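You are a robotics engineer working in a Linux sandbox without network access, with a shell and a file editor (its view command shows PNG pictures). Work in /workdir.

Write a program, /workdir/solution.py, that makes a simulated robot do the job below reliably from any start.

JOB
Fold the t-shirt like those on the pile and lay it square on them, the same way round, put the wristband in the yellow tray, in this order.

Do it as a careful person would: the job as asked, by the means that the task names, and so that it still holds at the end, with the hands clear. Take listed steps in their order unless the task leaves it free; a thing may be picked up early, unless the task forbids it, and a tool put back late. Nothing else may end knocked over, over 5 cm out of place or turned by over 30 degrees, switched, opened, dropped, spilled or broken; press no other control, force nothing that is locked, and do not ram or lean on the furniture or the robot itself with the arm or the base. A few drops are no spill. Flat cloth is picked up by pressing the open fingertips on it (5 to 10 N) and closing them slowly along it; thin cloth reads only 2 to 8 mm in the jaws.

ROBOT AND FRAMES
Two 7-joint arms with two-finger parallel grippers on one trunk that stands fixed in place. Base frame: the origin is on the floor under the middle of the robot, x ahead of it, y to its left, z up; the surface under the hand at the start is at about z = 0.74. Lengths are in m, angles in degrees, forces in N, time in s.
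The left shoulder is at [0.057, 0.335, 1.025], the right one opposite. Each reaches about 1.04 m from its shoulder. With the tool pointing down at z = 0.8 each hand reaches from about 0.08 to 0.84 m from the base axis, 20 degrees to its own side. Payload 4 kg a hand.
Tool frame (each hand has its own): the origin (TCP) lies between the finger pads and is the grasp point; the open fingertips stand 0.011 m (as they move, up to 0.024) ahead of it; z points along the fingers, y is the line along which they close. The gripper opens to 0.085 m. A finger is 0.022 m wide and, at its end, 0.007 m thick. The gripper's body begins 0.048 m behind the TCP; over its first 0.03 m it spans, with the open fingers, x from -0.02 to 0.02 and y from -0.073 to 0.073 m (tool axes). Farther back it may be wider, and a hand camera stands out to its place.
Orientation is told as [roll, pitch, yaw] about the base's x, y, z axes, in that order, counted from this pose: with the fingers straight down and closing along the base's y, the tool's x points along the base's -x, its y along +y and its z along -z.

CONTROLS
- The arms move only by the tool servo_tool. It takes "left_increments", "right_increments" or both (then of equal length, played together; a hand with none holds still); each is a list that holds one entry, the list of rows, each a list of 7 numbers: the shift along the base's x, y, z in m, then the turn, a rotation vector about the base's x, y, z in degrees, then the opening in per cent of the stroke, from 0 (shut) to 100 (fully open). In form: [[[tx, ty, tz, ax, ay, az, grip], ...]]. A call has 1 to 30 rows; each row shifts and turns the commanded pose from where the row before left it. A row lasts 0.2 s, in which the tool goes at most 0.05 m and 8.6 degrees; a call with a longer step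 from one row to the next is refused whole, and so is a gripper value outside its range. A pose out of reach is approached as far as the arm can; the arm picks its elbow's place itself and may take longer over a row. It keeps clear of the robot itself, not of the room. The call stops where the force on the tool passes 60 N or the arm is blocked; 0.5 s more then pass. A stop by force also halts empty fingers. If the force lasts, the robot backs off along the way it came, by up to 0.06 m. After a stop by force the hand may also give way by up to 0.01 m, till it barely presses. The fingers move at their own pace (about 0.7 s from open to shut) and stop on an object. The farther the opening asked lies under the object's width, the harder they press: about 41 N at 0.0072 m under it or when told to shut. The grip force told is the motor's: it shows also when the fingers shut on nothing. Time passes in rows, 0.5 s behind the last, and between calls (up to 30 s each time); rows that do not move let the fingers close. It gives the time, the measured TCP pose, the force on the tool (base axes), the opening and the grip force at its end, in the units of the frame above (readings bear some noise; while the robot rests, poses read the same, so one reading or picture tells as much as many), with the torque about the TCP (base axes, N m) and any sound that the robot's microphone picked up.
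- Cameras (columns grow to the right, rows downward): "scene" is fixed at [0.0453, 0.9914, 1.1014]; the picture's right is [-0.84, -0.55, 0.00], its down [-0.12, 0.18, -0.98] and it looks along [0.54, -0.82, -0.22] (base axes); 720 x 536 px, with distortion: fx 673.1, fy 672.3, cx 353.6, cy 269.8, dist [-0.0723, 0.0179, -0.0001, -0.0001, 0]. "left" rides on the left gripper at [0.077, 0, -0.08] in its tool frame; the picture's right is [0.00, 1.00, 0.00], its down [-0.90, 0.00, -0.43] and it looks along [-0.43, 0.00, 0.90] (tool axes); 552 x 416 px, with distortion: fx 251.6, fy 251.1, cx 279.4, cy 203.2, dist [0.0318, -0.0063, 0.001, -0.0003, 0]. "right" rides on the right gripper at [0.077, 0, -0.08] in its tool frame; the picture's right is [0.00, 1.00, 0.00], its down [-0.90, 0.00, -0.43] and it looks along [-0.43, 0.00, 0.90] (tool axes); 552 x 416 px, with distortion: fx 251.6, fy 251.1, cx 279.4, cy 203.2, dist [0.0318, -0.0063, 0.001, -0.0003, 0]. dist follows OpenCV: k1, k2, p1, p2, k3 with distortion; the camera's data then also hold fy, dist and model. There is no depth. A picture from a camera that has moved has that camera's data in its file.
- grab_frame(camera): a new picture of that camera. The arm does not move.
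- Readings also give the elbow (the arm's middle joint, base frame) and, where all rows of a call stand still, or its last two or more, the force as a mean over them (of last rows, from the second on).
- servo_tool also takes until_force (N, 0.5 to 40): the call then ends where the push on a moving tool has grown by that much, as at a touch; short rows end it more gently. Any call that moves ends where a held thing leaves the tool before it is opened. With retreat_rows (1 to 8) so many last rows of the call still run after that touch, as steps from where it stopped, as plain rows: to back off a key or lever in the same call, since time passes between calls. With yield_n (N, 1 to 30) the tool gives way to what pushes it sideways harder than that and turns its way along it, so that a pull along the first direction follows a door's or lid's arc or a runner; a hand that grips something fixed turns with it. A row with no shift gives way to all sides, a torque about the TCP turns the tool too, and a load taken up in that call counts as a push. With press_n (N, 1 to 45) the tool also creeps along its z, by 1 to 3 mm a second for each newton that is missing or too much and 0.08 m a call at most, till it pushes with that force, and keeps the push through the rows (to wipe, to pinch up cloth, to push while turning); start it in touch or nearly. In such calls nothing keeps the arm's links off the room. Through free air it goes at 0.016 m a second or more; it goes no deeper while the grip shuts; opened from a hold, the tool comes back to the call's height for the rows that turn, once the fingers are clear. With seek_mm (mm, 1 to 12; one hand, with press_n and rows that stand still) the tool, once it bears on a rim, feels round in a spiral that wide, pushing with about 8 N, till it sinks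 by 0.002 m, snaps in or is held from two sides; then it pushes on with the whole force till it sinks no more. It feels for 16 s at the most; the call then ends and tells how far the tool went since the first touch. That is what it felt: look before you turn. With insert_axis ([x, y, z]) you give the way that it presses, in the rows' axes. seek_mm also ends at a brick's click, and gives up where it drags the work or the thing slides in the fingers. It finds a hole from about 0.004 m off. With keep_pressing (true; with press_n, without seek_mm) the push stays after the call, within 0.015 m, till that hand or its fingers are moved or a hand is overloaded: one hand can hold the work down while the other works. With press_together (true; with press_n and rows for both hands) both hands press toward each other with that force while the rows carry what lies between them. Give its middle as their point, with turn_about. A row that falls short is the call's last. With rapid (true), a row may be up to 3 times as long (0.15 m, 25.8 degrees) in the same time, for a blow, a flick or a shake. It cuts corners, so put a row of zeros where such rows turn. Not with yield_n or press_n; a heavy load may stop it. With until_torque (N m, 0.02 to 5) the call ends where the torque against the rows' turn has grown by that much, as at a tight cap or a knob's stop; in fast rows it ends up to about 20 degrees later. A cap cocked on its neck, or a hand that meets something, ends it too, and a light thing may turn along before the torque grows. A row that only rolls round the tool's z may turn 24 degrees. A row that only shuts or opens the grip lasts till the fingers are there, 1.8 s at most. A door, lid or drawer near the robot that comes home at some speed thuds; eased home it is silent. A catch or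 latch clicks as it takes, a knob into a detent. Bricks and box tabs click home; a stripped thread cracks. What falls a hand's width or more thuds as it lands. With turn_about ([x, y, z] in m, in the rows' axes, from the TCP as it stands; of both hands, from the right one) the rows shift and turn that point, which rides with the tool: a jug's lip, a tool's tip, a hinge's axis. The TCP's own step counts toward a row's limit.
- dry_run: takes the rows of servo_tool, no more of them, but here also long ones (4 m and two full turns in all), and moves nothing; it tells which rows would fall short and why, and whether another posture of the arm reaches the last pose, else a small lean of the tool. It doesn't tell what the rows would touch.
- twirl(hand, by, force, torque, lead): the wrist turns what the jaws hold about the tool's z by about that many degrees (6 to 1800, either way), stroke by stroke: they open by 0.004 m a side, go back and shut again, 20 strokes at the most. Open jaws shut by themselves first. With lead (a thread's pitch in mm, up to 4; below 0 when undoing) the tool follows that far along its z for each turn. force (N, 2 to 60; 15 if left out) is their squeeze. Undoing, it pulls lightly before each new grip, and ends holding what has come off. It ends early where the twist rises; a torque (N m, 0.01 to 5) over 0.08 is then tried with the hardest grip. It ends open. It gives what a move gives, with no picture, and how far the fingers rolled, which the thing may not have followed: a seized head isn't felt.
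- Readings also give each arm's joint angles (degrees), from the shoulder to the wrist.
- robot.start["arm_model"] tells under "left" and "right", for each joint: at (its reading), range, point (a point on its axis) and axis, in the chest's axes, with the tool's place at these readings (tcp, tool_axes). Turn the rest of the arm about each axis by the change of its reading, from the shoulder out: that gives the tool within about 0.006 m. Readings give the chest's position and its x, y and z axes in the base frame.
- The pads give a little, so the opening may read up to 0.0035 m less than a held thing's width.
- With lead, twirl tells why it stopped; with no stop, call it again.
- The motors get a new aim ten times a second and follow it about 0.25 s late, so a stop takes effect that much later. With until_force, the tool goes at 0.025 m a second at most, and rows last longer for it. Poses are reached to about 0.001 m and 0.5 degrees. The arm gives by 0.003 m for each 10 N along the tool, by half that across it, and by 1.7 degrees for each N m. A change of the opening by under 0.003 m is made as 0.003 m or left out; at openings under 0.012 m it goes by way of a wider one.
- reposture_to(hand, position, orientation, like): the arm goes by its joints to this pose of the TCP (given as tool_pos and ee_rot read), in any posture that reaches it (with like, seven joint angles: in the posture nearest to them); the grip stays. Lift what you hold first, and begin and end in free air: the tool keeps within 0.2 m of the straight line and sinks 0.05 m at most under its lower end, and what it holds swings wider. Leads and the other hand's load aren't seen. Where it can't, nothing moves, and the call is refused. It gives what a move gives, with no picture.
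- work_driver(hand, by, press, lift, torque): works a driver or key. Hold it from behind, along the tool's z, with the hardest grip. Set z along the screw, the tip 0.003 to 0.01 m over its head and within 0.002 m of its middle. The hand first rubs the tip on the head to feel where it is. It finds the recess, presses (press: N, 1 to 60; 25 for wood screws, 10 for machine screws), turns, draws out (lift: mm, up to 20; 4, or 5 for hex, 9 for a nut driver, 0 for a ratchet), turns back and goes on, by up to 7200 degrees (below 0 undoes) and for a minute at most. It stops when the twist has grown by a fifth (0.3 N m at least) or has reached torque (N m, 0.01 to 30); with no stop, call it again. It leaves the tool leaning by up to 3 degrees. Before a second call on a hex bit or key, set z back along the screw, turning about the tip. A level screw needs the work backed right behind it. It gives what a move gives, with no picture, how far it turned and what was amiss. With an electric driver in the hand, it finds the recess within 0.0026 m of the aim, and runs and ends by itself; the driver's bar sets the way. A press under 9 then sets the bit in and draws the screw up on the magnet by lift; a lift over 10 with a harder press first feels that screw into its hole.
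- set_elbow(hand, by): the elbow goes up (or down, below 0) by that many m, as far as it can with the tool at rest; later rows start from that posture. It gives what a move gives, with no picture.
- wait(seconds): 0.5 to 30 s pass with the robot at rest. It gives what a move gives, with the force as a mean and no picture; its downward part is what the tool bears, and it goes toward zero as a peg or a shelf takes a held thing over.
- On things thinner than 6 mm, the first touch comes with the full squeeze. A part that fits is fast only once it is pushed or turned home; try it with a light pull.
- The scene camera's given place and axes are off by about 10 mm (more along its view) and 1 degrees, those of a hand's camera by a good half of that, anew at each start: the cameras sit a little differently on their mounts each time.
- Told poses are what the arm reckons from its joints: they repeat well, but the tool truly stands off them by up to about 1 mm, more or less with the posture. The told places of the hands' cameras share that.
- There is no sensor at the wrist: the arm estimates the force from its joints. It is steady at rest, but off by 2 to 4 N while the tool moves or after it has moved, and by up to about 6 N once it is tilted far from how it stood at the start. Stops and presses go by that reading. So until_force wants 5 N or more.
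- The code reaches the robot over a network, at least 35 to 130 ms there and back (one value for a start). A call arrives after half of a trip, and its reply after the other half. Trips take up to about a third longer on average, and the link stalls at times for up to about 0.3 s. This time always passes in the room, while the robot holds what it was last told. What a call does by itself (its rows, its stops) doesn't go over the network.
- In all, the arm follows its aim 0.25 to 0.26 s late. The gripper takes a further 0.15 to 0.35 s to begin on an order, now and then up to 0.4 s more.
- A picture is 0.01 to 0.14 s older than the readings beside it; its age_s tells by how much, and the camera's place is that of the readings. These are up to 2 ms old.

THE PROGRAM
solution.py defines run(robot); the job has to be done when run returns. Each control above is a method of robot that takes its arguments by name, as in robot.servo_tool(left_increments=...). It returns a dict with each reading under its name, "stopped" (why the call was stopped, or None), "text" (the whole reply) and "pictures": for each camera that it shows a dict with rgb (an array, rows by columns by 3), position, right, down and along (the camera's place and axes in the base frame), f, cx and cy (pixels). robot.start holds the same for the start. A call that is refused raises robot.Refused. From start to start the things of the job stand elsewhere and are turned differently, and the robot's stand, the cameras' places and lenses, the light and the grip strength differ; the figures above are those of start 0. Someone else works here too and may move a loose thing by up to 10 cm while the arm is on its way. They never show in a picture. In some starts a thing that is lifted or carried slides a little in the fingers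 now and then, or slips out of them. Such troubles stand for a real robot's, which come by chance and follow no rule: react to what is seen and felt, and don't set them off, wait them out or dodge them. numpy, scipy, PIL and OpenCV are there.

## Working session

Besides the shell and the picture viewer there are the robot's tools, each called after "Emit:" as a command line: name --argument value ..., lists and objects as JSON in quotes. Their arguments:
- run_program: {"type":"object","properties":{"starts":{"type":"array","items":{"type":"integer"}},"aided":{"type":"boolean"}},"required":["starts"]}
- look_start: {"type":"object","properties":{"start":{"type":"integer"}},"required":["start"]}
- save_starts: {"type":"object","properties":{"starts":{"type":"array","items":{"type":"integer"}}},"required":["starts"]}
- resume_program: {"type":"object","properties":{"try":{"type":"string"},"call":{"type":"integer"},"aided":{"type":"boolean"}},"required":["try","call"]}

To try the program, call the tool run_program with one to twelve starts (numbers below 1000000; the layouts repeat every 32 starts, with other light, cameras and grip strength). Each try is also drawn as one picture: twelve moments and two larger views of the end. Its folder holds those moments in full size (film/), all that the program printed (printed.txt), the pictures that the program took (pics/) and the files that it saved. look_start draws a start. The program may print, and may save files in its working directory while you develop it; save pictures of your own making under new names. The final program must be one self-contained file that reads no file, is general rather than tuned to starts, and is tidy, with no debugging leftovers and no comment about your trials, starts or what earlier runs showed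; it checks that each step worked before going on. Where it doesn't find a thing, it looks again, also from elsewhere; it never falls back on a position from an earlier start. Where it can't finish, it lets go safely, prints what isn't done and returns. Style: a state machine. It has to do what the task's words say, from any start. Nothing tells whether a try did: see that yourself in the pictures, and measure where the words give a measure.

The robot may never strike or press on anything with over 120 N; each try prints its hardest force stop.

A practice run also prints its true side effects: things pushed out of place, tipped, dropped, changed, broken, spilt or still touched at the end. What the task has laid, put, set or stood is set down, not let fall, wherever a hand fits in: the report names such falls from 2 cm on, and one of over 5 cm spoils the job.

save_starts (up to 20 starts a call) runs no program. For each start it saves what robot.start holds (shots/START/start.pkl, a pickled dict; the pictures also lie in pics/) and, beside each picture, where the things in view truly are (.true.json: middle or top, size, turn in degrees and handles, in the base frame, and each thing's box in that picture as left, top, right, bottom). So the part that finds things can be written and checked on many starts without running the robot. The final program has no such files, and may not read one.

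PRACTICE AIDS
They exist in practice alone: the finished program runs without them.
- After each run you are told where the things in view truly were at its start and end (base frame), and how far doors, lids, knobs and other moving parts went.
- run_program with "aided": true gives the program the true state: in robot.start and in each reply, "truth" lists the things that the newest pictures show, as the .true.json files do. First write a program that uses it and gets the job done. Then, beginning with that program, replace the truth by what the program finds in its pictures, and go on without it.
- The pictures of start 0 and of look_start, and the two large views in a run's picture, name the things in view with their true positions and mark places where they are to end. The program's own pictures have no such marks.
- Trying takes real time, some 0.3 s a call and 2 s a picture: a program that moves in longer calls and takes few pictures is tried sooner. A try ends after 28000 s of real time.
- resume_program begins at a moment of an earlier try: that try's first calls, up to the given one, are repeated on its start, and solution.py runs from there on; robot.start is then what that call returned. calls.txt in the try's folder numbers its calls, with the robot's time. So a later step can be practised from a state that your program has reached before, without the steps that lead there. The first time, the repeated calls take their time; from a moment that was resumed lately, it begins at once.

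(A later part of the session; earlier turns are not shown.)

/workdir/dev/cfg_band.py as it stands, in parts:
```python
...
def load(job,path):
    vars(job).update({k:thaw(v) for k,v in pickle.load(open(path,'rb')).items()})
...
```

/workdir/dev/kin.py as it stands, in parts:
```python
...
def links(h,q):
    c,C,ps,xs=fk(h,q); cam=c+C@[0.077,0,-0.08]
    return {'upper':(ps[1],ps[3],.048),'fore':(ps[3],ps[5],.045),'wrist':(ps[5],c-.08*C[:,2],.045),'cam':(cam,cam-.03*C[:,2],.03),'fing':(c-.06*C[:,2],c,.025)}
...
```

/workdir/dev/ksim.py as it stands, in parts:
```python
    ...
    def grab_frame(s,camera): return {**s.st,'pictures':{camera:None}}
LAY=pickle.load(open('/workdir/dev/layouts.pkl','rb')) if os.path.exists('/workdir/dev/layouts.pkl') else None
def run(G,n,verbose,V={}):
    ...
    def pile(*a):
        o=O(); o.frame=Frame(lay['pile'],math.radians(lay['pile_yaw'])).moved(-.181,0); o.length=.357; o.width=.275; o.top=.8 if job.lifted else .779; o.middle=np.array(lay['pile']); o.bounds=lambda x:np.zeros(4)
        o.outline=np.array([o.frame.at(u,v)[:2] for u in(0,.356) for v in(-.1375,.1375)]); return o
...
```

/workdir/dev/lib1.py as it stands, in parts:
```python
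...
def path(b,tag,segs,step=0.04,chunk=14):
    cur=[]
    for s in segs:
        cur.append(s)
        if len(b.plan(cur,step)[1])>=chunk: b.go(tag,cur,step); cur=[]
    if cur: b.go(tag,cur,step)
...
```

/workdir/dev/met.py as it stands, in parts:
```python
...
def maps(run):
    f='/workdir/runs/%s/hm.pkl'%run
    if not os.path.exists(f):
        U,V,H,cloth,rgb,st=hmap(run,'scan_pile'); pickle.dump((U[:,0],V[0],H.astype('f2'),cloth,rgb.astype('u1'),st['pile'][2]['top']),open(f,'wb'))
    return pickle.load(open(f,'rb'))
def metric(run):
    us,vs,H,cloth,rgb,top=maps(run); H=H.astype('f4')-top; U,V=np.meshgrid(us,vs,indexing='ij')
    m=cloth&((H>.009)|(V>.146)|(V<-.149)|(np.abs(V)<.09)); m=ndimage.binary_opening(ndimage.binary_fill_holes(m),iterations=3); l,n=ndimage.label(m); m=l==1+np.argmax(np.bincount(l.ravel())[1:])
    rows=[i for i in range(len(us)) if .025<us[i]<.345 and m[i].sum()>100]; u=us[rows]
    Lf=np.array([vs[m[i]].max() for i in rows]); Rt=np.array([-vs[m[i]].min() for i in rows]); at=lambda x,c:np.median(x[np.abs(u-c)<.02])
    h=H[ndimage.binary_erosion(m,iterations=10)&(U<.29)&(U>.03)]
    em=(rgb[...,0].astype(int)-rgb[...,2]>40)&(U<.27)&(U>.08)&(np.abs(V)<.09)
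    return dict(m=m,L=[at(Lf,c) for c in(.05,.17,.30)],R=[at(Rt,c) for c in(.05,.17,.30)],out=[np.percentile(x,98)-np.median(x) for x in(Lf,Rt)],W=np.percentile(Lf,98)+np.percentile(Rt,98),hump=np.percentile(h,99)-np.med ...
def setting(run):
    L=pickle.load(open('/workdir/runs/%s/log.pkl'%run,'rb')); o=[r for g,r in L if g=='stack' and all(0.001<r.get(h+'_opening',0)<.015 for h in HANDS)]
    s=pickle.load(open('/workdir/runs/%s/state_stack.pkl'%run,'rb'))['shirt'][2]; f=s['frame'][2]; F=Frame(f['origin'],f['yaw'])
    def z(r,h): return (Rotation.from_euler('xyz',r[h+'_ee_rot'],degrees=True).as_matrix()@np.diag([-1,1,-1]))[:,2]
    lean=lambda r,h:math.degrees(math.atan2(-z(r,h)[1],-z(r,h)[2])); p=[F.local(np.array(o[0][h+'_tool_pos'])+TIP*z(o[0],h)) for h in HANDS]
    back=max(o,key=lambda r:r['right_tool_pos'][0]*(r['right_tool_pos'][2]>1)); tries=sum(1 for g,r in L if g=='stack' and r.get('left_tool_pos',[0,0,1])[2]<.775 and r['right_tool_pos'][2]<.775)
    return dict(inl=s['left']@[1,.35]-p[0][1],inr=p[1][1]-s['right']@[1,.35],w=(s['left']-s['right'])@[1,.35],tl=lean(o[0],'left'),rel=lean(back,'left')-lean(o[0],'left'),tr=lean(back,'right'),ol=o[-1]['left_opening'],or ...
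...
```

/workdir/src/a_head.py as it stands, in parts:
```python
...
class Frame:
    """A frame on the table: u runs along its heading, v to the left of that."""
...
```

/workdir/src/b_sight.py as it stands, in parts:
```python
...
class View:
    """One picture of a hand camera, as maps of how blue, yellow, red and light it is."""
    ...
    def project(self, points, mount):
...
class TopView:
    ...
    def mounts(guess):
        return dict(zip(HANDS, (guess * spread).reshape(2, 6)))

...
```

View /workdir/view/met.png

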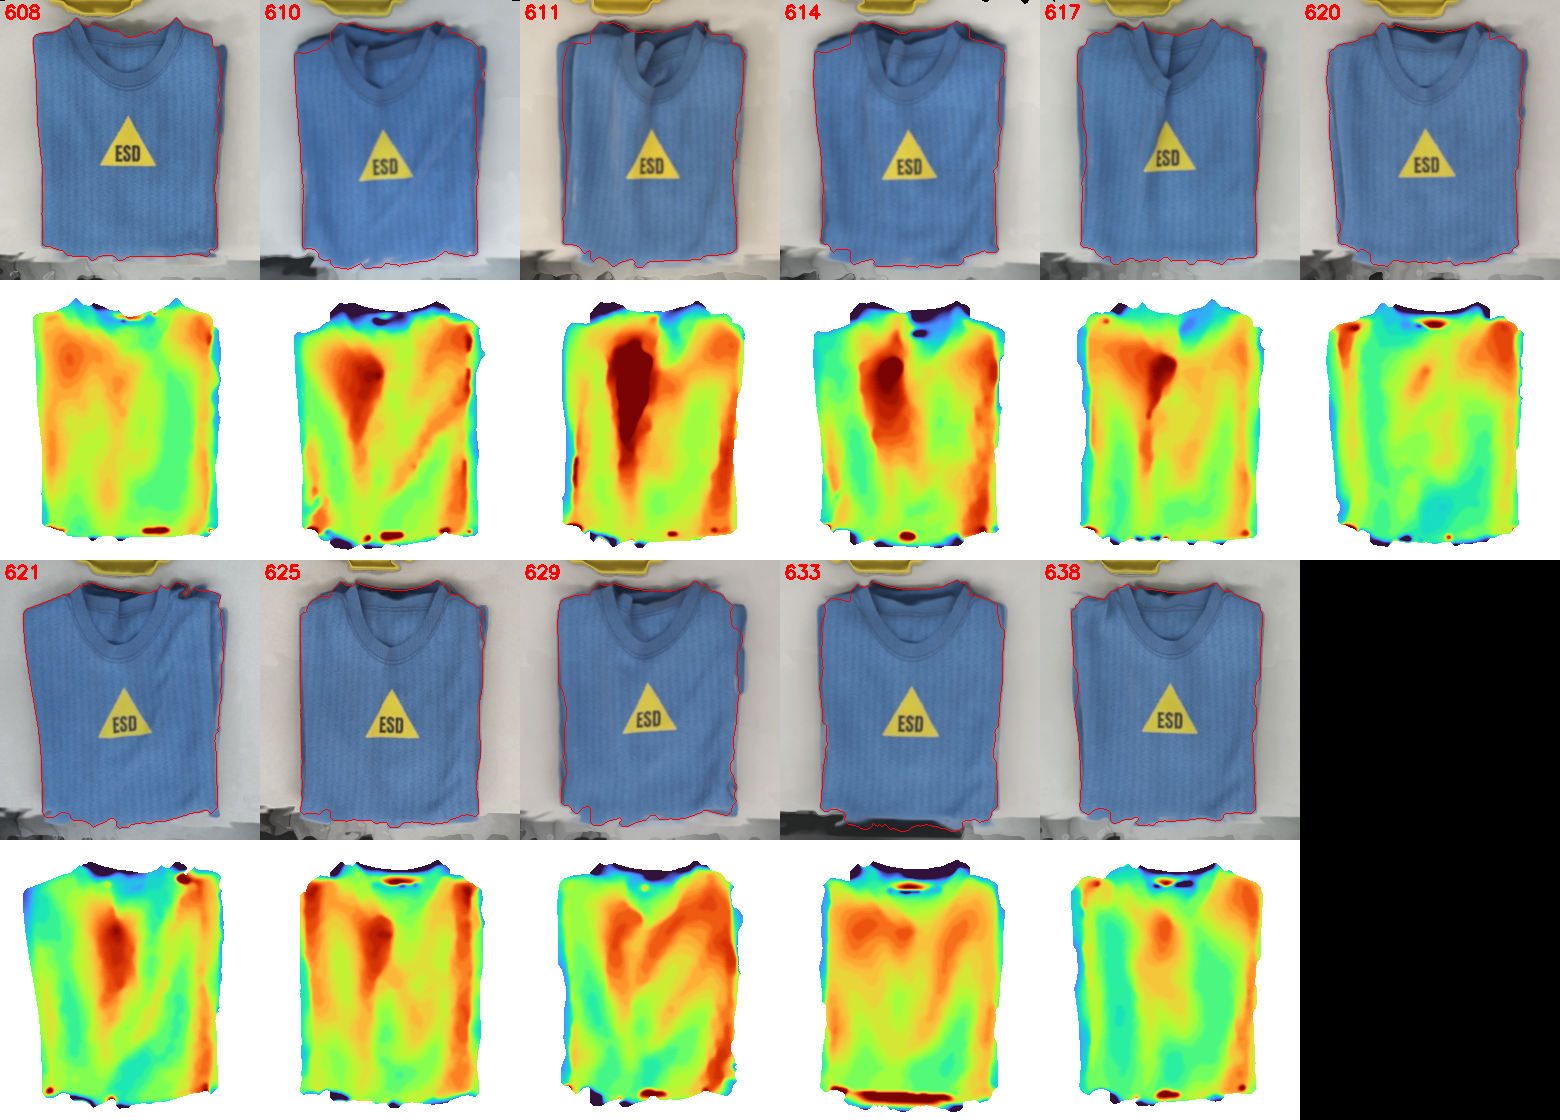

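```bash
cd /workdir
python3 - <<'E'
import json,glob
for n in (0,6,25):
  for f in glob.glob('/workdir/shots/%d/**/*.true.json'%n,recursive=True):
    j=json.load(open(f))
    for t in (j if isinstance(j,list) else j.get('things',j.get('truth',[]))):
        if 'shirt' in t['name']: print(n,f.split('/')[-1],json.dumps(t)[:520])
E
cat dev/hm.py; ls runs/027_start608 runs/027_start608/film
```

```text
0 000_scene.true.json {"name": "blue antistatic t-shirt", "centre": [0.6, 0.02, 0.742], "corners": [[0.773, 0.392, 0.742], [0.233, 0.269, 0.741], [0.233, -0.229, 0.742], [0.773, -0.352, 0.742]], "top_z": 0.746, "own_corners": [[0.233, -0.229, 0.742], [0.233, 0.269, 0.741], [0.783, 0.382, 0.742], [0.782, -0.342, 0.741]], "lies_open": 1.0, "neck": [0.913, 0.02, 0.742], "box": [144, 279, 631, 444]}
0 000_scene.true.json {"name": "folded blue t-shirt", "centre": [0.427, -0.516, 0.769], "size": [0.286, 0.372, 0.02], "yaw": -89.0, "tilt": 0, "foot_top_z": [0.76, 0.779], "box": [480, 254, 657, 298]}
0 000_right.true.json {"name": "blue antistatic t-shirt", "centre": [0.6, 0.02, 0.742], "corners": [[0.773, 0.392, 0.742], [0.233, 0.269, 0.741], [0.233, -0.229, 0.742], [0.773, -0.352, 0.742]], "top_z": 0.746, "own_corners": [[0.233, -0.229, 0.742], [0.233, 0.269, 0.741], [0.783, 0.382, 0.742], [0.782, -0.342, 0.741]], "lies_open": 1.0, "neck": [0.913, 0.02, 0.742], "box": [186, -14, 568, 340]}
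0 000_right.true.json {"name": "folded blue t-shirt", "centre": [0.427, -0.516, 0.769], "size": [0.286, 0.372, 0.02], "yaw": -89.0, "tilt": 0, "foot_top_z": [0.76, 0.779], "box": [-10, -15, 139, 204]}
0 000_left.true.json {"name": "blue antistatic t-shirt", "centre": [0.6, 0.02, 0.742], "corners": [[0.773, 0.392, 0.742], [0.233, 0.269, 0.741], [0.233, -0.229, 0.742], [0.773, -0.352, 0.742]], "top_z": 0.746, "own_corners": [[0.233, -0.229, 0.742], [0.233, 0.269, 0.741], [0.783, 0.382, 0.742], [0.782, -0.342, 0.741]], "lies_open": 1.0, "neck": [0.913, 0.02, 0.742], "box": [-11, 203, 99, 399]}
0 000_left.true.json {"name": "folded blue t-shirt", "centre": [0.427, -0.516, 0.769], "size": [0.286, 0.372, 0.02], "yaw": -89.0, "tilt": 0, "foot_top_z": [0.76, 0.779]}
6 000_scene.true.json {"name": "blue antistatic t-shirt", "centre": [0.65, -0.03, 0.742], "corners": [[0.823, 0.342, 0.742], [0.283, 0.219, 0.741], [0.283, -0.279, 0.742], [0.823, -0.402, 0.742]], "top_z": 0.746, "own_corners": [[0.283, -0.279, 0.742], [0.283, 0.219, 0.741], [0.833, 0.332, 0.742], [0.832, -0.392, 0.741]], "lies_open": 1.0, "neck": [0.963, -0.03, 0.742], "box": [122, 216, 505, 407]}
6 000_scene.true.json {"name": "folded blue t-shirt", "centre": [0.477, -0.568, 0.769], "size": [0.286, 0.372, 0.02], "yaw": -87.0, "tilt": 0, "foot_top_z": [0.76, 0.779], "box": [255, 153, 382, 200]}
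6 000_scene.true.json {"name": "folded blue t-shirt", "centre": [0.493, -0.572, 0.749], "size": [0.286, 0.372, 0.02], "yaw": -89.0, "tilt": 0, "foot_top_z": [0.736, 0.762], "box": [253, 178, 382, 206]}
6 000_right.true.json {"name": "blue antistatic t-shirt", "centre": [0.65, -0.03, 0.742], "corners": [[0.823, 0.342, 0.742], [0.283, 0.219, 0.741], [0.283, -0.279, 0.742], [0.823, -0.402, 0.742]], "top_z": 0.746, "own_corners": [[0.283, -0.279, 0.742], [0.283, 0.219, 0.741], [0.833, 0.332, 0.742], [0.832, -0.392, 0.741]], "lies_open": 1.0, "neck": [0.963, -0.03, 0.742], "box": [193, -14, 569, 382]}
6 000_right.true.json {"name": "folded blue t-shirt", "centre": [0.477, -0.568, 0.769], "size": [0.286, 0.372, 0.02], "yaw": -87.0, "tilt": 0, "foot_top_z": [0.76, 0.779], "box": [-10, -15, 157, 266]}
6 000_right.true.json {"name": "folded blue t-shirt", "centre": [0.493, -0.572, 0.749], "size": [0.286, 0.372, 0.02], "yaw": -89.0, "tilt": 0, "foot_top_z": [0.736, 0.762], "box": [77, -13, 158, 239]}
6 000_left.true.json {"name": "blue antistatic t-shirt", "centre": [0.65, -0.03, 0.742], "corners": [[0.823, 0.342, 0.742], [0.283, 0.219, 0.741], [0.283, -0.279, 0.742], [0.823, -0.402, 0.742]], "top_z": 0.746, "own_corners": [[0.283, -0.279, 0.742], [0.283, 0.219, 0.741], [0.833, 0.332, 0.742], [0.832, -0.392, 0.741]], "lies_open": 1.0, "neck": [0.963, -0.03, 0.742], "box": [-10, -15, 380, 363]}
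6 000_left.true.json {"name": "folded blue t-shirt", "centre": [0.477, -0.568, 0.769], "size": [0.286, 0.372, 0.02], "yaw": -87.0, "tilt": 0, "foot_top_z": [0.76, 0.779]}
6 000_left.true.json {"name": "folded blue t-shirt", "centre": [0.493, -0.572, 0.749], "size": [0.286, 0.372, 0.02], "yaw": -89.0, "tilt": 0, "foot_top_z": [0.736, 0.762]}
25 000_scene.true.json {"name": "blue antistatic t-shirt", "centre": [0.539, 0.206, 0.742], "corners": [[0.705, 0.571, 0.752], [0.168, 0.441, 0.731], [0.181, -0.055, 0.742], [0.724, -0.158, 0.742]], "top_z": 0.754, "own_corners": [[0.181, -0.055, 0.742], [0.168, 0.441, 0.731], [0.705, 0.571, 0.752], [0.733, -0.148, 0.741]], "lies_open": 1.0, "neck": [0.852, 0.218, 0.742], "box": [166, 242, 663, 516]}
25 000_scene.true.json {"name": "folded blue t-shirt", "centre": [0.377, -0.366, 0.769], "size": [0.286, 0.372, 0.02], "yaw": -89.0, "tilt": 0, "foot_top_z": [0.76, 0.779], "box": [484, 197, 663, 260]}
25 000_scene.true.json {"name": "folded blue t-shirt", "centre": [0.395, -0.373, 0.749], "size": [0.286, 0.372, 0.02], "yaw": -91.0, "tilt": 0, "foot_top_z": [0.736, 0.762], "box": [481, 213, 654, 268]}
25 000_right.true.json {"name": "blue antistatic t-shirt", "centre": [0.539, 0.206, 0.742], "corners": [[0.705, 0.571, 0.752], [0.168, 0.441, 0.731], [0.181, -0.055, 0.742], [0.724, -0.158, 0.742]], "top_z": 0.754, "own_corners": [[0.181, -0.055, 0.742], [0.168, 0.441, 0.731], [0.705, 0.571, 0.752], [0.733, -0.148, 0.741]], "lies_open": 1.0, "neck": [0.852, 0.218, 0.742], "box": [209, -14, 569, 374]}
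25 000_right.true.json {"name": "folded blue t-shirt", "centre": [0.377, -0.366, 0.769], "size": [0.286, 0.372, 0.02], "yaw": -89.0, "tilt": 0, "foot_top_z": [0.76, 0.779], "box": [-10, -15, 149, 264]}
25 000_right.true.json {"name": "folded blue t-shirt", "centre": [0.395, -0.373, 0.749], "size": [0.286, 0.372, 0.02], "yaw": -91.0, "tilt": 0, "foot_top_z": [0.736, 0.762], "box": [72, -13, 149, 240]}
25 000_left.true.json {"name": "blue antistatic t-shirt", "centre": [0.539, 0.206, 0.742], "corners": [[0.705, 0.571, 0.752], [0.168, 0.441, 0.731], [0.181, -0.055, 0.742], [0.724, -0.158, 0.742]], "top_z": 0.754, "own_corners": [[0.181, -0.055, 0.742], [0.168, 0.441, 0.731], [0.705, 0.571, 0.752], [0.733, -0.148, 0.741]], "lies_open": 1.0, "neck": [0.852, 0.218, 0.742], "box": [-10, -15, 331, 338]}
25 000_left.true.json {"name": "folded blue t-shirt", "centre": [0.377, -0.366, 0.769], "size": [0.286, 0.372, 0.02], "yaw": -89.0, "tilt": 0, "foot_top_z": [0.76, 0.779]}
25 000_left.true.json {"name": "folded blue t-shirt", "centre": [0.395, -0.373, 0.749], "size": [0.286, 0.372, 0.02], "yaw": -91.0, "tilt": 0, "foot_top_z": [0.736, 0.762]}
"""hm.py out tag runs...: height maps by plane sweep"""
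import sys,pickle; sys.path.insert(0,'/workdir/dev')
exec(''.join(open('/workdir/src/'+f).read() for f in('a_head.py','b_sight.py','c_measure.py')))
def hmap(run,tag):
    L=pickle.load(open('/workdir/runs/%s/log.pkl'%run,'rb')); M=pickle.load(open('/workdir/runs/%s/mounts.pkl'%run,'rb'))
    pics=[p for t,r in L if t==tag for c,p in r.get('pictures',{}).items()]
    if not pics: return None
    pile=tag=='scan_pile'; st=pickle.load(open('/workdir/runs/%s/state_%s.pkl'%(run,tag),'rb')); f=st['pile' if pile else 'shirt'][2]['frame'][2]; F=Frame(f['origin'],f['yaw'])
    res=0.0015; us=np.arange(0.39 if pile else 0.72,-0.03,-res); vs=np.arange(0.18,-0.18,-res); U,V=np.meshgrid(us,vs,indexing='ij')
    XY=F.origin+U[...,None]*F.along[:2]+V[...,None]*F.across[:2]; z0=0.779 if pile else 0.74; zs=z0+np.arange(-0.012 if pile else -0.004,0.056 if pile else 0.04,0.002)
    views=[View('right',p) for p in pics]; G=[]
    for v in views:
        g=np.log(v.picture['rgb'].astype('f4').sum(2)+20); G.append((cv2.GaussianBlur(g,(0,0),0.7)-cv2.GaussianBlur(g,(0,0),4),cv2.erode(v.free.astype('f4'),np.ones((15,15)),borderValue=0),v.picture['rgb'].astype('f4')))
    C=[]
    for z in zs:
        P=np.dstack([XY,np.full(U.shape,z)]); S=0;S2=0;N=0
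        for v,(g,fr,_) in zip(views,G):
            a,b=v.project(P,M['right']); w=cv2.remap(fr,a,b,cv2.INTER_LINEAR); x=cv2.remap(g,a,b,cv2.INTER_LINEAR); x=x/np.sqrt(cv2.GaussianBlur(x*x,(0,0),4)+1e-5)
            S=S+w*x; S2=S2+w*x*x; N=N+w
        C.append(cv2.GaussianBlur(((S*S-S2)/np.maximum(N*(N-1),1)).astype('f4'),(0,0),4))
    C=np.array(C); H=zs[C.argmax(0)]; H=cv2.medianBlur(H.astype('f4'),5); H=cv2.GaussianBlur(H,(0,0),1.5)
    P=np.dstack([XY,H]); acc=0;tot=1e-9
    for v,(g,fr,rgb) in zip(views,G):
        a,b=v.project(P,M['right']); pl,_=v.pose(M['right']); w=cv2.remap(fr,a,b,cv2.INTER_LINEAR)*((pl[2]-H)/np.linalg.norm(P-pl,axis=2))**12; acc=acc+w[...,None]*cv2.remap(rgb,a,b,cv2.INTER_LINEAR); tot=tot+w
    rgb=acc/tot[...,None]; cloth=ndimage.binary_fill_holes((rgb[...,2]-rgb[...,0])/(rgb[...,2]+rgb[...,0]+1)>0.125)
    im=cv2.applyColorMap(np.clip((H-z0)/(0.05 if pile else 0.025)*255,0,255).astype('u1'),cv2.COLORMAP_TURBO); im[~cloth]=255
    pic=np.clip(rgb[...,::-1]*120/np.median(rgb[cloth].mean(1)),0,255).astype('u1')
    if pile:
        for x in(im,pic): cv2.rectangle(x,(int((.18-.143)/res),int((.39-.365)/res)),(int((.18+.143)/res),int((.39+.007)/res)),(0,0,255),1)
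    h=(H-z0)[ndimage.binary_erosion(cloth,iterations=8)]*1000; print(run,tag,'height mm p10/50/90/99',np.percentile(h,[10,50,90,99]).round(0))
    cv2.putText(pic,run.split('start')[1],(4,18),0,0.6,(0,0,255),2)
    return np.vstack([pic,im]) if pile else im
if __name__=='__main__':
    rows=[np.hstack([x for x in(hmap(r,tag) for r in sys.argv[3:]) if x is not None]) for tag in sys.argv[2].split(',')]
    w=max(r.shape[1] for r in rows); cv2.imwrite(sys.argv[1],np.vstack([np.pad(r,((0,0),(0,w-r.shape[1]),(0,0))) for r in rows]))
runs/027_start608:
calls.txt
film
film.png
hm.pkl
log.pkl
mounts.pkl
pics
printed.txt
solution.py
state_check_tray.pkl
state_find_band.pkl
state_put_band.pkl
state_relay_band.pkl
state_scan_pile.pkl
state_stack.pkl
state_survey.pkl
state_take_band.pkl
state_tuck_side.pkl
state_turn_over.pkl
trace.txt

runs/027_start608/film:
00_0s.png
01_25s.png
02_42s.png
03_59s.png
04_77s.png
05_95s.png
06_114s.png
07_138s.png
08_166s.png
09_198s.png
10_238s.png
11_269s.png
```

View /workdir/runs/027_start608/film.png

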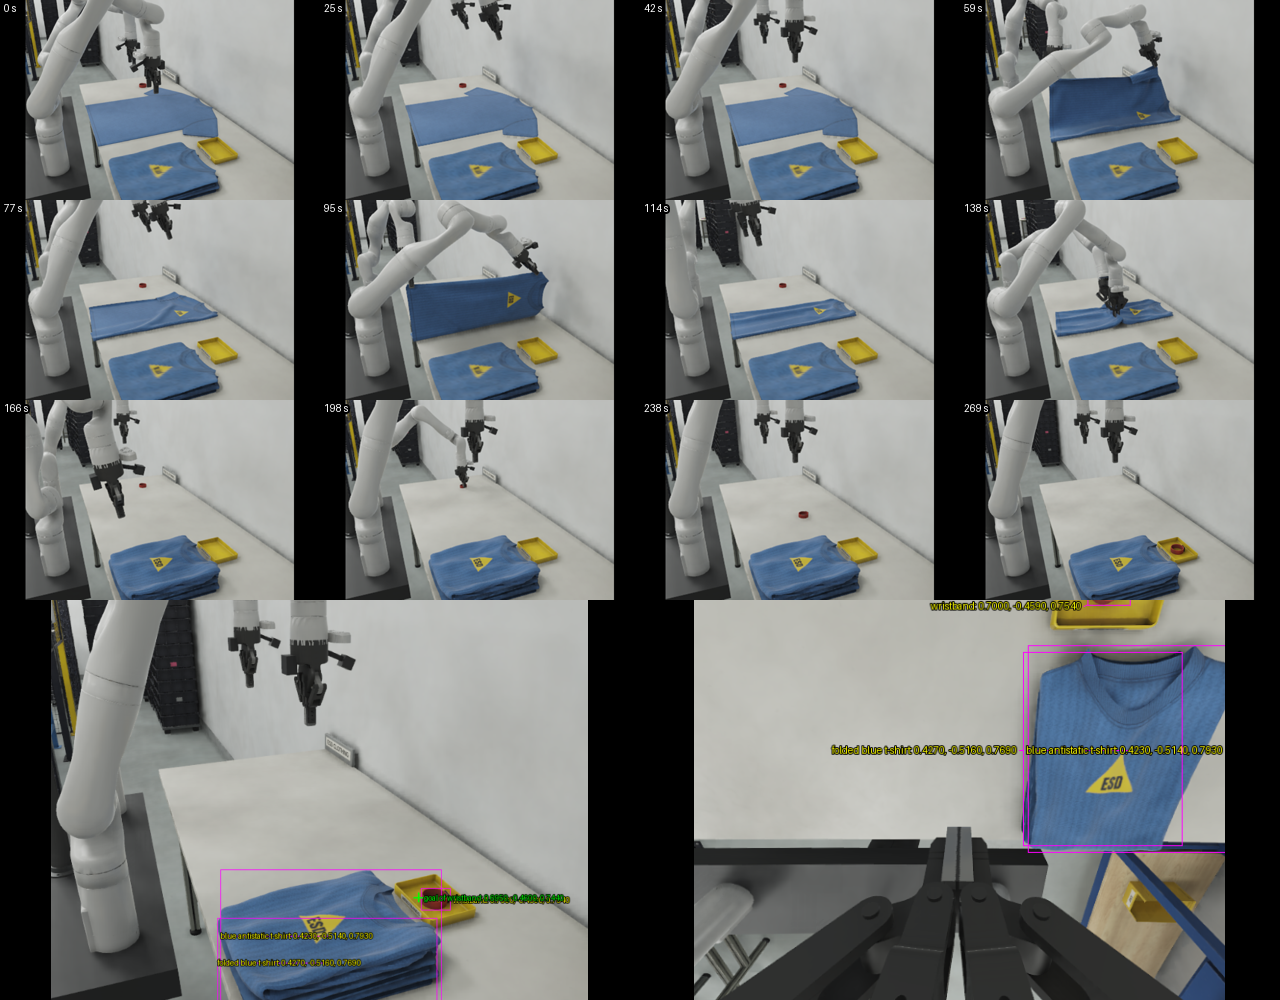

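```bash
cd /workdir; cat > dev/ba.py <<'E'
"""ba.py out runs...: pile before / after with the true box"""
import sys,pickle; sys.path.insert(0,'/workdir/dev')
exec(''.join(open('/workdir/src/'+f).read() for f in('a_head.py','b_sight.py','c_measure.py')))
LAY=pickle.load(open('/workdir/dev/layouts.pkl','rb')); cols=[]
for run in sys.argv[2:]:
    n=int(run.split('start')[1]); lay=LAY[n%32]; F=Frame(lay['pile'],math.radians(lay['pile_yaw']))
    L=pickle.load(open('/workdir/runs/%s/log.pkl'%run,'rb')); M=pickle.load(open('/workdir/runs/%s/mounts.pkl'%run,'rb'))
    pics=[r['pictures']['right'] for t,r in L if t=='stack' and 'right' in r.get('pictures',{}) and r['right_tool_pos'][2]>1.18]
    res=.001; U,V=np.meshgrid(np.arange(.22,-.22,-res),np.arange(.19,-.19,-res),indexing='ij'); XY=F.origin+U[...,None]*F.along[:2]+V[...,None]*F.across[:2]; col=[]
    for p,z in((pics[1],.772),(pics[-1],.792)):
        v=View('right',p); a,b=v.project(np.dstack([XY,np.full(U.shape,z)]),M['right']); im=cv2.remap(p['rgb'][...,::-1].copy(),a,b,cv2.INTER_CUBIC)
        m=ndimage.binary_fill_holes(cv2.remap(v.maps['blue'],a,b,cv2.INTER_LINEAR)>.125); l,k=ndimage.label(m); m=l==l[220,190]
        c=np.abs(V[0])<.125; far=np.array([U[m[:,j],0].max() for j in np.flatnonzero(c) if m[:,j].any()]); near=np.array([U[m[:,j],0].min() for j in np.flatnonzero(c) if m[:,j].any()])
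        print(n,'far max/med %.0f %.0f near max/med %.0f %.0f  L %.0f R %.0f'%tuple(1000*np.array([far.max(),np.median(far),near.min(),np.median(near),V[m].max(),V[m].min()])),end=' | ')
        cv2.rectangle(im,(190-143,220-186),(190+143,220+186),(0,0,255),1); cv2.putText(im,str(n),(4,18),0,.6,(0,0,255),2); col.append(im)
    print(); cols.append(np.vstack(col))
cv2.imwrite(sys.argv[1],np.hstack(cols[:4]))
E
python3 dev/ba.py view/ba.png 027_start{608,620,633,638,610,611,614,617,621,625,629} 026_start{416,460,505,509}
```

```text
Traceback (most recent call last):
  File "/workdir/dev/ba.py", line 8, in <module>
    pics=[r['pictures']['right'] for t,r in L if t=='stack' and 'right' in r.get('pictures',{}) and r['right_tool_pos'][2]>1.18]
                                                                                                    ~^^^^^^^^^^^^^^^^^^
KeyError: 'right_tool_pos'
```

View /workdir/view/ba.png

```text
The path /workdir/view/ba.png does not exist. Please provide a valid path.
```

```bash
cd /workdir; sed -i "s/and r\['right_tool_pos'\]\[2\]>1.18/and r['pictures']['right']['position'][2]>1.25/" dev/ba.py; python3 dev/ba.py view/ba.png 027_start{608,620,633,638,610,611,614,617,621,625,629} 026_start{416,460,505,509}
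```

```text
608 far max/med 178 165 near max/med -178 -177  L 140 R -145 | 608 far max/med 184 169 near max/med -174 -172  L 146 R -140 | 
620 far max/med 171 159 near max/med -181 -180  L 141 R -141 | 620 far max/med 169 154 near max/med -188 -186  L 156 R -136 | 
633 far max/med 175 162 near max/med -183 -182  L 140 R -146 | 633 far max/med 168 155 near max/med -198 -195  L 134 R -141 | 
638 far max/med 176 163 near max/med -181 -179  L 143 R -141 | 638 far max/med 177 161 near max/med -184 -179  L 150 R -139 | 
610 far max/med 179 166 near max/med -177 -176  L 144 R -141 | 610 far max/med 170 160 near max/med -185 -181  L 145 R -135 | 
611 far max/med 175 163 near max/med -180 -179  L 140 R -145 | 611 far max/med 168 157 near max/med -186 -185  L 134 R -142 | 
614 far max/med 176 164 near max/med -180 -179  L 140 R -144 | 614 far max/med 169 157 near max/med -187 -183  L 143 R -139 | 
617 far max/med 175 162 near max/med -183 -181  L 140 R -145 | 617 far max/med 177 161 near max/med -185 -184  L 135 R -140 | 
621 far max/med 176 164 near max/med -179 -178  L 141 R -144 | 621 far max/med 173 163 near max/med -184 -181  L 157 R -140 | 
625 far max/med 178 165 near max/med -179 -178  L 142 R -143 | 625 far max/med 171 159 near max/med -186 -183  L 139 R -138 | 
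629 far max/med 181 168 near max/med -177 -175  L 145 R -140 | 629 far max/med 177 164 near max/med -180 -177  L 141 R -135 | 
416 far max/med 178 165 near max/med -179 -178  L 141 R -145 | 416 far max/med 181 162 near max/med -180 -177  L 153 R -147 | 
460 far max/med 172 160 near max/med -183 -182  L 140 R -144 | 460 far max/med 171 157 near max/med -190 -186  L 160 R -139 | 
505 far max/med 176 163 near max/med -183 -182  L 141 R -145 | 505 far max/med 177 164 near max/med -182 -176  L 152 R -150 | 
509 far max/med 177 165 near max/med -179 -178  L 145 R -140 | 509 far max/med 176 163 near max/med -182 -177  L 146 R -143 | 
```

View /workdir/view/ba.png

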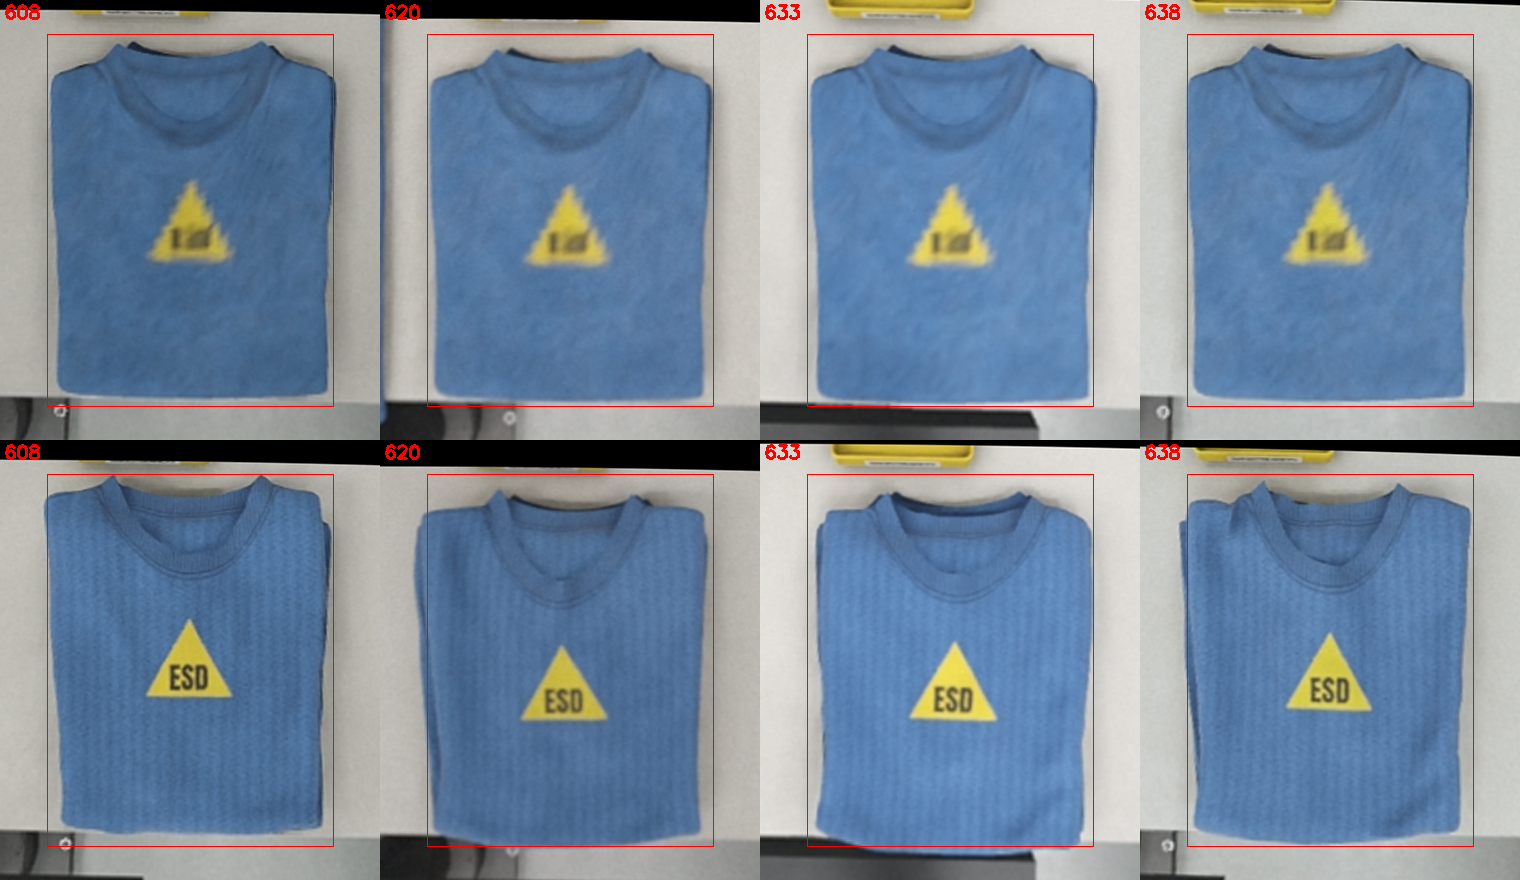

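```bash
cd /workdir; tail -32 runs/027_start618/trace.txt | cut -c1-280; cat > dev/pole.py <<'E'
import sys,pickle,glob; sys.path.insert(0,'/workdir/dev'); from kin import *
def pole(h,q):
    out=[]
    for k,(a,b,r) in links(h,q).items():
        P=a+np.linspace(0,1,40)[:,None]*(b-a); d=np.hypot(P[:,0],P[:,1]); out.append((round(d.min(),3),k,round(P[d.argmin(),2],2)))
    return min(out)
if __name__=='__main__':
  for f in sorted(glob.glob('/workdir/runs/02[1367]_*/log.pkl')):
    L=pickle.load(open(f,'rb')); b=min((pole(h,r[h+'_joint angles']),h,t,np.round(r[h+'_joint angles']).astype(int).tolist()) for t,r in L if 'left_joint angles' in r for h in('left','right'))
    n=int(f.split('start')[1].split('/')[0])
    if b[0][0]<.14: print(n,'L%d'%(n%32),b)
E
python3 dev/pole.py; grep -h "robot's body" runs/0[12]*/trace.txt | cut -c1-200 | head
```

```text
     r [0.1851, -0.4778, 0.8171] F [0.9, -0.9, -0.2] o 0.0304 0.5 [-35  23  17 138  -8  34 -30]
#81/81 stack n=3 t=156.5 wall=1285 stopped in row 1 (left hand): the arm was blocked (arm near the robot's body); the commanded pose is now the measured one 
     l [0.1826, -0.3592, 0.8137] F [0.0, -1.1, -1.2] o 0.0304 0.6 [ 79  49   3  90 -48  11  55]
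     r [0.1853, -0.4777, 0.8171] F [0.8, -0.9, -0.3] o 0.0304 0.3 [-35  23  17 138  -8  34 -30]
== STACK -> INSPECT call 81 stray 0.0000 top 0.7729 
#82/82 tuck_side n=3 t=157.3 wall=1294  left hand out of reach, approached as far as the arm can: row 1 (row 1: the arm would meet the robot's body; short by 0.028 m and 0.0 degrees)
     l [0.1824, -0.3593, 0.8209] F [0.7, -1.2, -3.1] o 0.0304 0.1 [ 80  48   4  89 -47  12  54]
     r [0.1853, -0.4779, 0.8526] F [-0.7, -1.4, -1.6] o 0.0304 0.1 [-32  16  19 136  -5  43 -33]
#84/84 tuck_side n=3 t=159.1 wall=1309  left hand out of reach, approached as far as the arm can: row 1 (row 1: the arm would meet the robot's body; short by 0.032 m and 0.0 degrees)
     l [0.1823, -0.3593, 0.8233] F [1.4, -0.6, -3.0] o 0.0304 0.0 [ 80  48   4  89 -47  13  54]
     r [0.1854, -0.4777, 0.8766] F [0.0, -0.9, -0.3] o 0.0304 0.2 [-31  12  20 134  -3  48 -35]
== INSPECT -> INSPECT call 84 stray 0.0000 top 0.7729 
#85/85 tuck_side n=3 t=159.8 wall=1310  left hand out of reach, approached as far as the arm can: row 1 (row 1: the arm would meet the robot's body; short by 0.032 m and 0.0 degrees)
     l [0.1824, -0.3592, 0.8228] F [1.5, -0.5, -3.0] o 0.0304 0.0 [ 80  48   4  89 -47  13  54]
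     r [0.1851, -0.4776, 0.8921] F [-0.2, -1.7, -0.5] o 0.0304 0.1 [-30  10  20 132  -2  52 -36]
#87/87 tuck_side n=3 t=161.7 wall=1312  left hand out of reach, approached as far as the arm can: row 1 (row 1: the arm would meet the robot's body; short by 0.032 m and 0.0 degrees)
     l [0.1824, -0.3592, 0.8229] F [1.5, -0.5, -3.2] o 0.0304 0.1 [ 80  48   4  89 -47  13  54]
     r [0.1848, -0.4775, 0.9029] F [0.6, -1.1, -0.3] o 0.0304 0.1 [-30   8  20 131  -1  55 -37]
== INSPECT -> INSPECT call 87 stray 0.0000 top 0.7729 
#88/88 tuck_side n=3 t=162.4 wall=1313  left hand out of reach, approached as far as the arm can: row 1 (row 1: the arm would meet the robot's body; short by 0.032 m and 0.0 degrees)
     l [0.1824, -0.3592, 0.8229] F [1.5, -0.5, -3.1] o 0.0304 0.0 [ 80  48   4  89 -47  13  54]
     r [0.1853, -0.4777, 0.9101] F [1.1, -1.0, 0.0] o 0.0304 0.1 [-30   8  20 130  -1  56 -38]
#90/90 tuck_side n=3 t=164.3 wall=1315  left hand out of reach, approached as far as the arm can: row 1 (row 1: the arm would meet the robot's body; short by 0.032 m and 0.0 degrees)
     l [0.1824, -0.3592, 0.8229] F [1.4, -0.7, -3.3] o 0.0304 0.1 [ 80  48   4  89 -47  13  54]
== INSPECT -> INSPECT call 90 stray 0.0000 top 0.7729 
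#91/91 tuck_side n=3 t=165.0 wall=1316  left hand out of reach, approached as far as the arm can: row 1 (row 1: the arm would meet the robot's body; short by 0.032 m and 0.0 degrees)
     l [0.1824, -0.3592, 0.8229] F [1.4, -0.6, -3.1] o 0.0304 0.0 [ 80  48   4  89 -47  13  54]
#93/93 tuck_side n=3 t=166.8 wall=1319  left hand out of reach, approached as far as the arm can: row 1 (row 1: the arm would meet the robot's body; short by 0.032 m and 0.0 degrees)
     l [0.1824, -0.3592, 0.8229] F [1.4, -0.8, -2.9] o 0.0304 0.0 [ 80  48   4  89 -47  13  54]
== INSPECT -> DONE call 93 stray 0.0000 top 0.7729 
#95/95 tuck_side n=3 t=168.7 wall=1320  left hand out of reach, approached as far as the arm can: row 1 (row 1: the arm would meet the robot's body; short by 0.032 m and 0.0 degrees)
     l [0.1824, -0.3592, 0.8229] F [1.3, -0.8, -3.1] o 0.0304 0.1 [ 80  48   4  89 -47  13  54]
618 L10 ((np.float64(0.123), 'fore', np.float64(1.31)), 'left', 'tuck_side', [80, 48, 4, 89, -47, 13, 54])
#20 turn_over n=9 t=49.4 wall=271  right hand out of reach, approached as far as the arm can: row 9 (row 9: the arm would meet the robot's body; short by 0.009 m and 0.0 degrees)
#23 tuck_side n=9 t=57.3 wall=315  right hand out of reach, approached as far as the arm can: row 1 (row 1: the arm would meet the robot's body; short by 0.034 m and 2.0 degrees)
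#27 tuck_side n=9 t=67.0 wall=372  right hand out of reach, approached as far as the arm can: row 9 (row 9: the arm would meet the robot's body; short by 0.034 m and 1.0 degrees)
#79/79 stack n=4 t=151.6 wall=1226  left hand out of reach, approached as far as the arm can: row 2 (row 2: the arm would meet the robot's body; short by 0.004 m and 0.0 degrees)
#81/81 stack n=3 t=156.5 wall=1285 stopped in row 1 (left hand): the arm was blocked (arm near the robot's body); the commanded pose is now the measured one 
#82/82 tuck_side n=3 t=157.3 wall=1294  left hand out of reach, approached as far as the arm can: row 1 (row 1: the arm would meet the robot's body; short by 0.028 m and 0.0 degrees)
#84/84 tuck_side n=3 t=159.1 wall=1309  left hand out of reach, approached as far as the arm can: row 1 (row 1: the arm would meet the robot's body; short by 0.032 m and 0.0 degrees)
#85/85 tuck_side n=3 t=159.8 wall=1310  left hand out of reach, approached as far as the arm can: row 1 (row 1: the arm would meet the robot's body; short by 0.032 m and 0.0 degrees)
#87/87 tuck_side n=3 t=161.7 wall=1312  left hand out of reach, approached as far as the arm can: row 1 (row 1: the arm would meet the robot's body; short by 0.032 m and 0.0 degrees)
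#88/88 tuck_side n=3 t=162.4 wall=1313  left hand out of reach, approached as far as the arm can: row 1 (row 1: the arm would meet the robot's body; short by 0.032 m and 0.0 degrees)
```

```bash
cd /workdir; sed -i 's/if b\[0\]\[0\]<.14:/if b[0][0]<.20:/; s/out.append((round(d.min(),3),k,round(P\[d.argmin(),2\],2)))/out.append((round(float(d.min()),3),k,round(float(P[d.argmin(),2]),2)))/' dev/pole.py; python3 dev/pole.py; python3 - <<'E'
import sys; sys.path.insert(0,'/workdir/dev'); from pole import *
for q in([62,51,-19,87,28,10,-8],[68,50,-15,89,27,9,-12],[80,48,4,89,-47,13,54]): print(pole('left',q), {k:np.round(v[0],2).tolist() for k,v in links('left',q).items()})
E
python3 -c "
import cv2
im=cv2.imread('/workdir/runs/027_start618/film/11_169s.png'); cv2.imwrite('/workdir/view/t.png',im); print(im.shape)"
```

```text
386 L2 ((0.19, 'upper', 1.19), 'left', 'stack', [67, 59, -31, 54, 30, 43, -5])
409 L25 ((0.185, 'fore', 1.22), 'left', 'stack', [57, 37, -27, 104, 35, 16, -18])
441 L25 ((0.179, 'wrist', 1.02), 'left', 'stack', [36, 55, -48, 128, -4, -46, 45])
473 L25 ((0.19, 'fore', 1.23), 'left', 'stack', [56, 38, -28, 101, 33, 17, -15])
505 L25 ((0.191, 'fore', 1.24), 'left', 'stack', [57, 37, -28, 99, 29, 21, -11])
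610 L2 ((0.174, 'upper', 1.22), 'left', 'stack', [70, 56, -19, 66, 21, 19, -4])
618 L10 ((0.123, 'fore', 1.31), 'left', 'tuck_side', [80, 48, 4, 89, -47, 13, 54])
633 L25 ((0.177, 'fore', 1.23), 'left', 'stack', [62, 36, -19, 104, 21, 7, -5])
638 L30 ((0.198, 'upper', 1.2), 'left', 'stack', [65, 58, -22, 62, 17, 22, 5])
(0.214, 'upper', 1.24) {'upper': [0.06, 0.33, 1.02], 'fore': [0.22, 0.05, 1.29], 'wrist': [0.22, -0.18, 1.07], 'cam': [0.22, -0.38, 0.93], 'fing': [0.22, -0.33, 0.87]}
(0.184, 'fore', 1.26) {'upper': [0.06, 0.33, 1.02], 'fore': [0.19, 0.03, 1.3], 'wrist': [0.18, -0.18, 1.07], 'cam': [0.19, -0.38, 0.92], 'fing': [0.18, -0.32, 0.86]}
(0.122, 'fore', 1.31) {'upper': [0.07, 0.33, 1.02], 'fore': [0.12, 0.02, 1.31], 'wrist': [0.17, -0.19, 1.08], 'cam': [0.17, -0.38, 0.93], 'fing': [0.17, -0.33, 0.87]}
(400, 640, 3)
```

View /workdir/view/t.png

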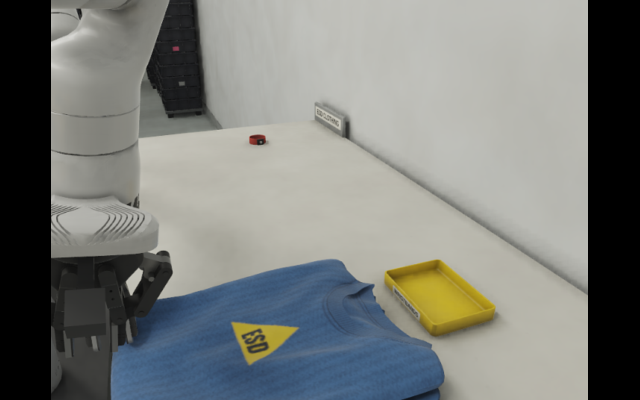

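```bash
cd /workdir; cat > dev/reg.py <<'E'
import sys,os,glob; sys.argv=sys.argv[:1]
exec(open('/workdir/dev/met.py').read().split("if __name__=='__main__':")[0])
R=[]
for d in sorted(os.listdir('/workdir/runs')):
    if d[:3]<'021' or not os.path.exists('/workdir/runs/%s/hm.pkl'%d): continue
    M=metric(d); S=setting(d)
    if S['n']>1: continue
    us,vs,H,cloth,rgb,top=maps(d); H=M['H']; U,V=np.meshgrid(us,vs,indexing='ij'); core=ndimage.binary_erosion(M['m'],iterations=10)&(U<.29)&(U>.03); med=np.median(H[core])
    hl=np.percentile(H[core&(V>-.01)&(V<.09)],98)-med; hr=np.percentile(H[core&(V<-.01)&(V>-.09)],98)-med
    R.append([1000*S['inl']-70,1000*S['inr']-70,S['tl']-20,S['rel']-30,S['tr'],1000*S['w']-260,1000*(M['L'][2]-M['L'][0]),1000*(M['R'][2]-M['R'][0]),1000*M['out'][0],1000*M['out'][1],1000*M['hump'],1000*hl,1000*hr,1000*M['W'],1000*M['ev']])
R=np.array(R); X=np.c_[np.ones(len(R)),R[:,:6]]; print(len(R),'runs; const inl inr tl rel tr w')
for i,n in enumerate('flareL flareR outL outR hump humpL humpR W ev'.split()):
    y=R[:,6+i]; b=np.linalg.lstsq(X,y,rcond=None)[0]; s=(y-X@b).std(ddof=7); se=s*np.sqrt(np.diag(np.linalg.inv(X.T@X)))
    print('%-7s'%n,' '.join('%6.2f(%.2f)'%z for z in zip(b,se)),'sd %.1f'%s)
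E
python3 dev/reg.py
```

```text
45 runs; const inl inr tl rel tr w
flareL   13.54(1.64)  -0.57(0.17)   0.08(0.21)   0.15(0.16)  -0.08(0.11)  -0.08(0.17)   0.22(0.29) sd 8.4
flareR    9.67(0.98)  -0.13(0.10)  -0.47(0.13)   0.13(0.09)   0.04(0.06)   0.24(0.10)   0.60(0.18) sd 5.0
outL     11.19(1.01)  -0.39(0.10)   0.08(0.13)   0.08(0.10)  -0.07(0.07)  -0.11(0.10)  -0.07(0.18) sd 5.2
outR      8.64(0.58)   0.02(0.06)  -0.14(0.07)   0.05(0.06)   0.05(0.04)   0.17(0.06)   0.21(0.10) sd 3.0
hump     13.52(0.86)   0.11(0.09)   0.06(0.11)   0.12(0.08)   0.16(0.06)  -0.18(0.09)   0.09(0.15) sd 4.4
humpL    10.56(1.00)   0.21(0.10)   0.09(0.13)   0.19(0.09)   0.27(0.07)  -0.26(0.10)   0.21(0.18) sd 5.1
humpR     7.31(0.74)  -0.04(0.08)   0.16(0.10)   0.02(0.07)   0.04(0.05)  -0.34(0.08)   0.02(0.13) sd 3.8
W       287.97(1.61)  -0.50(0.17)  -0.38(0.21)   0.20(0.15)  -0.15(0.11)   0.34(0.17)   0.78(0.29) sd 8.3
ev       -4.06(1.19)   0.19(0.12)  -0.03(0.15)   0.05(0.11)   0.05(0.08)   0.08(0.12)   0.33(0.21) sd 6.1
```

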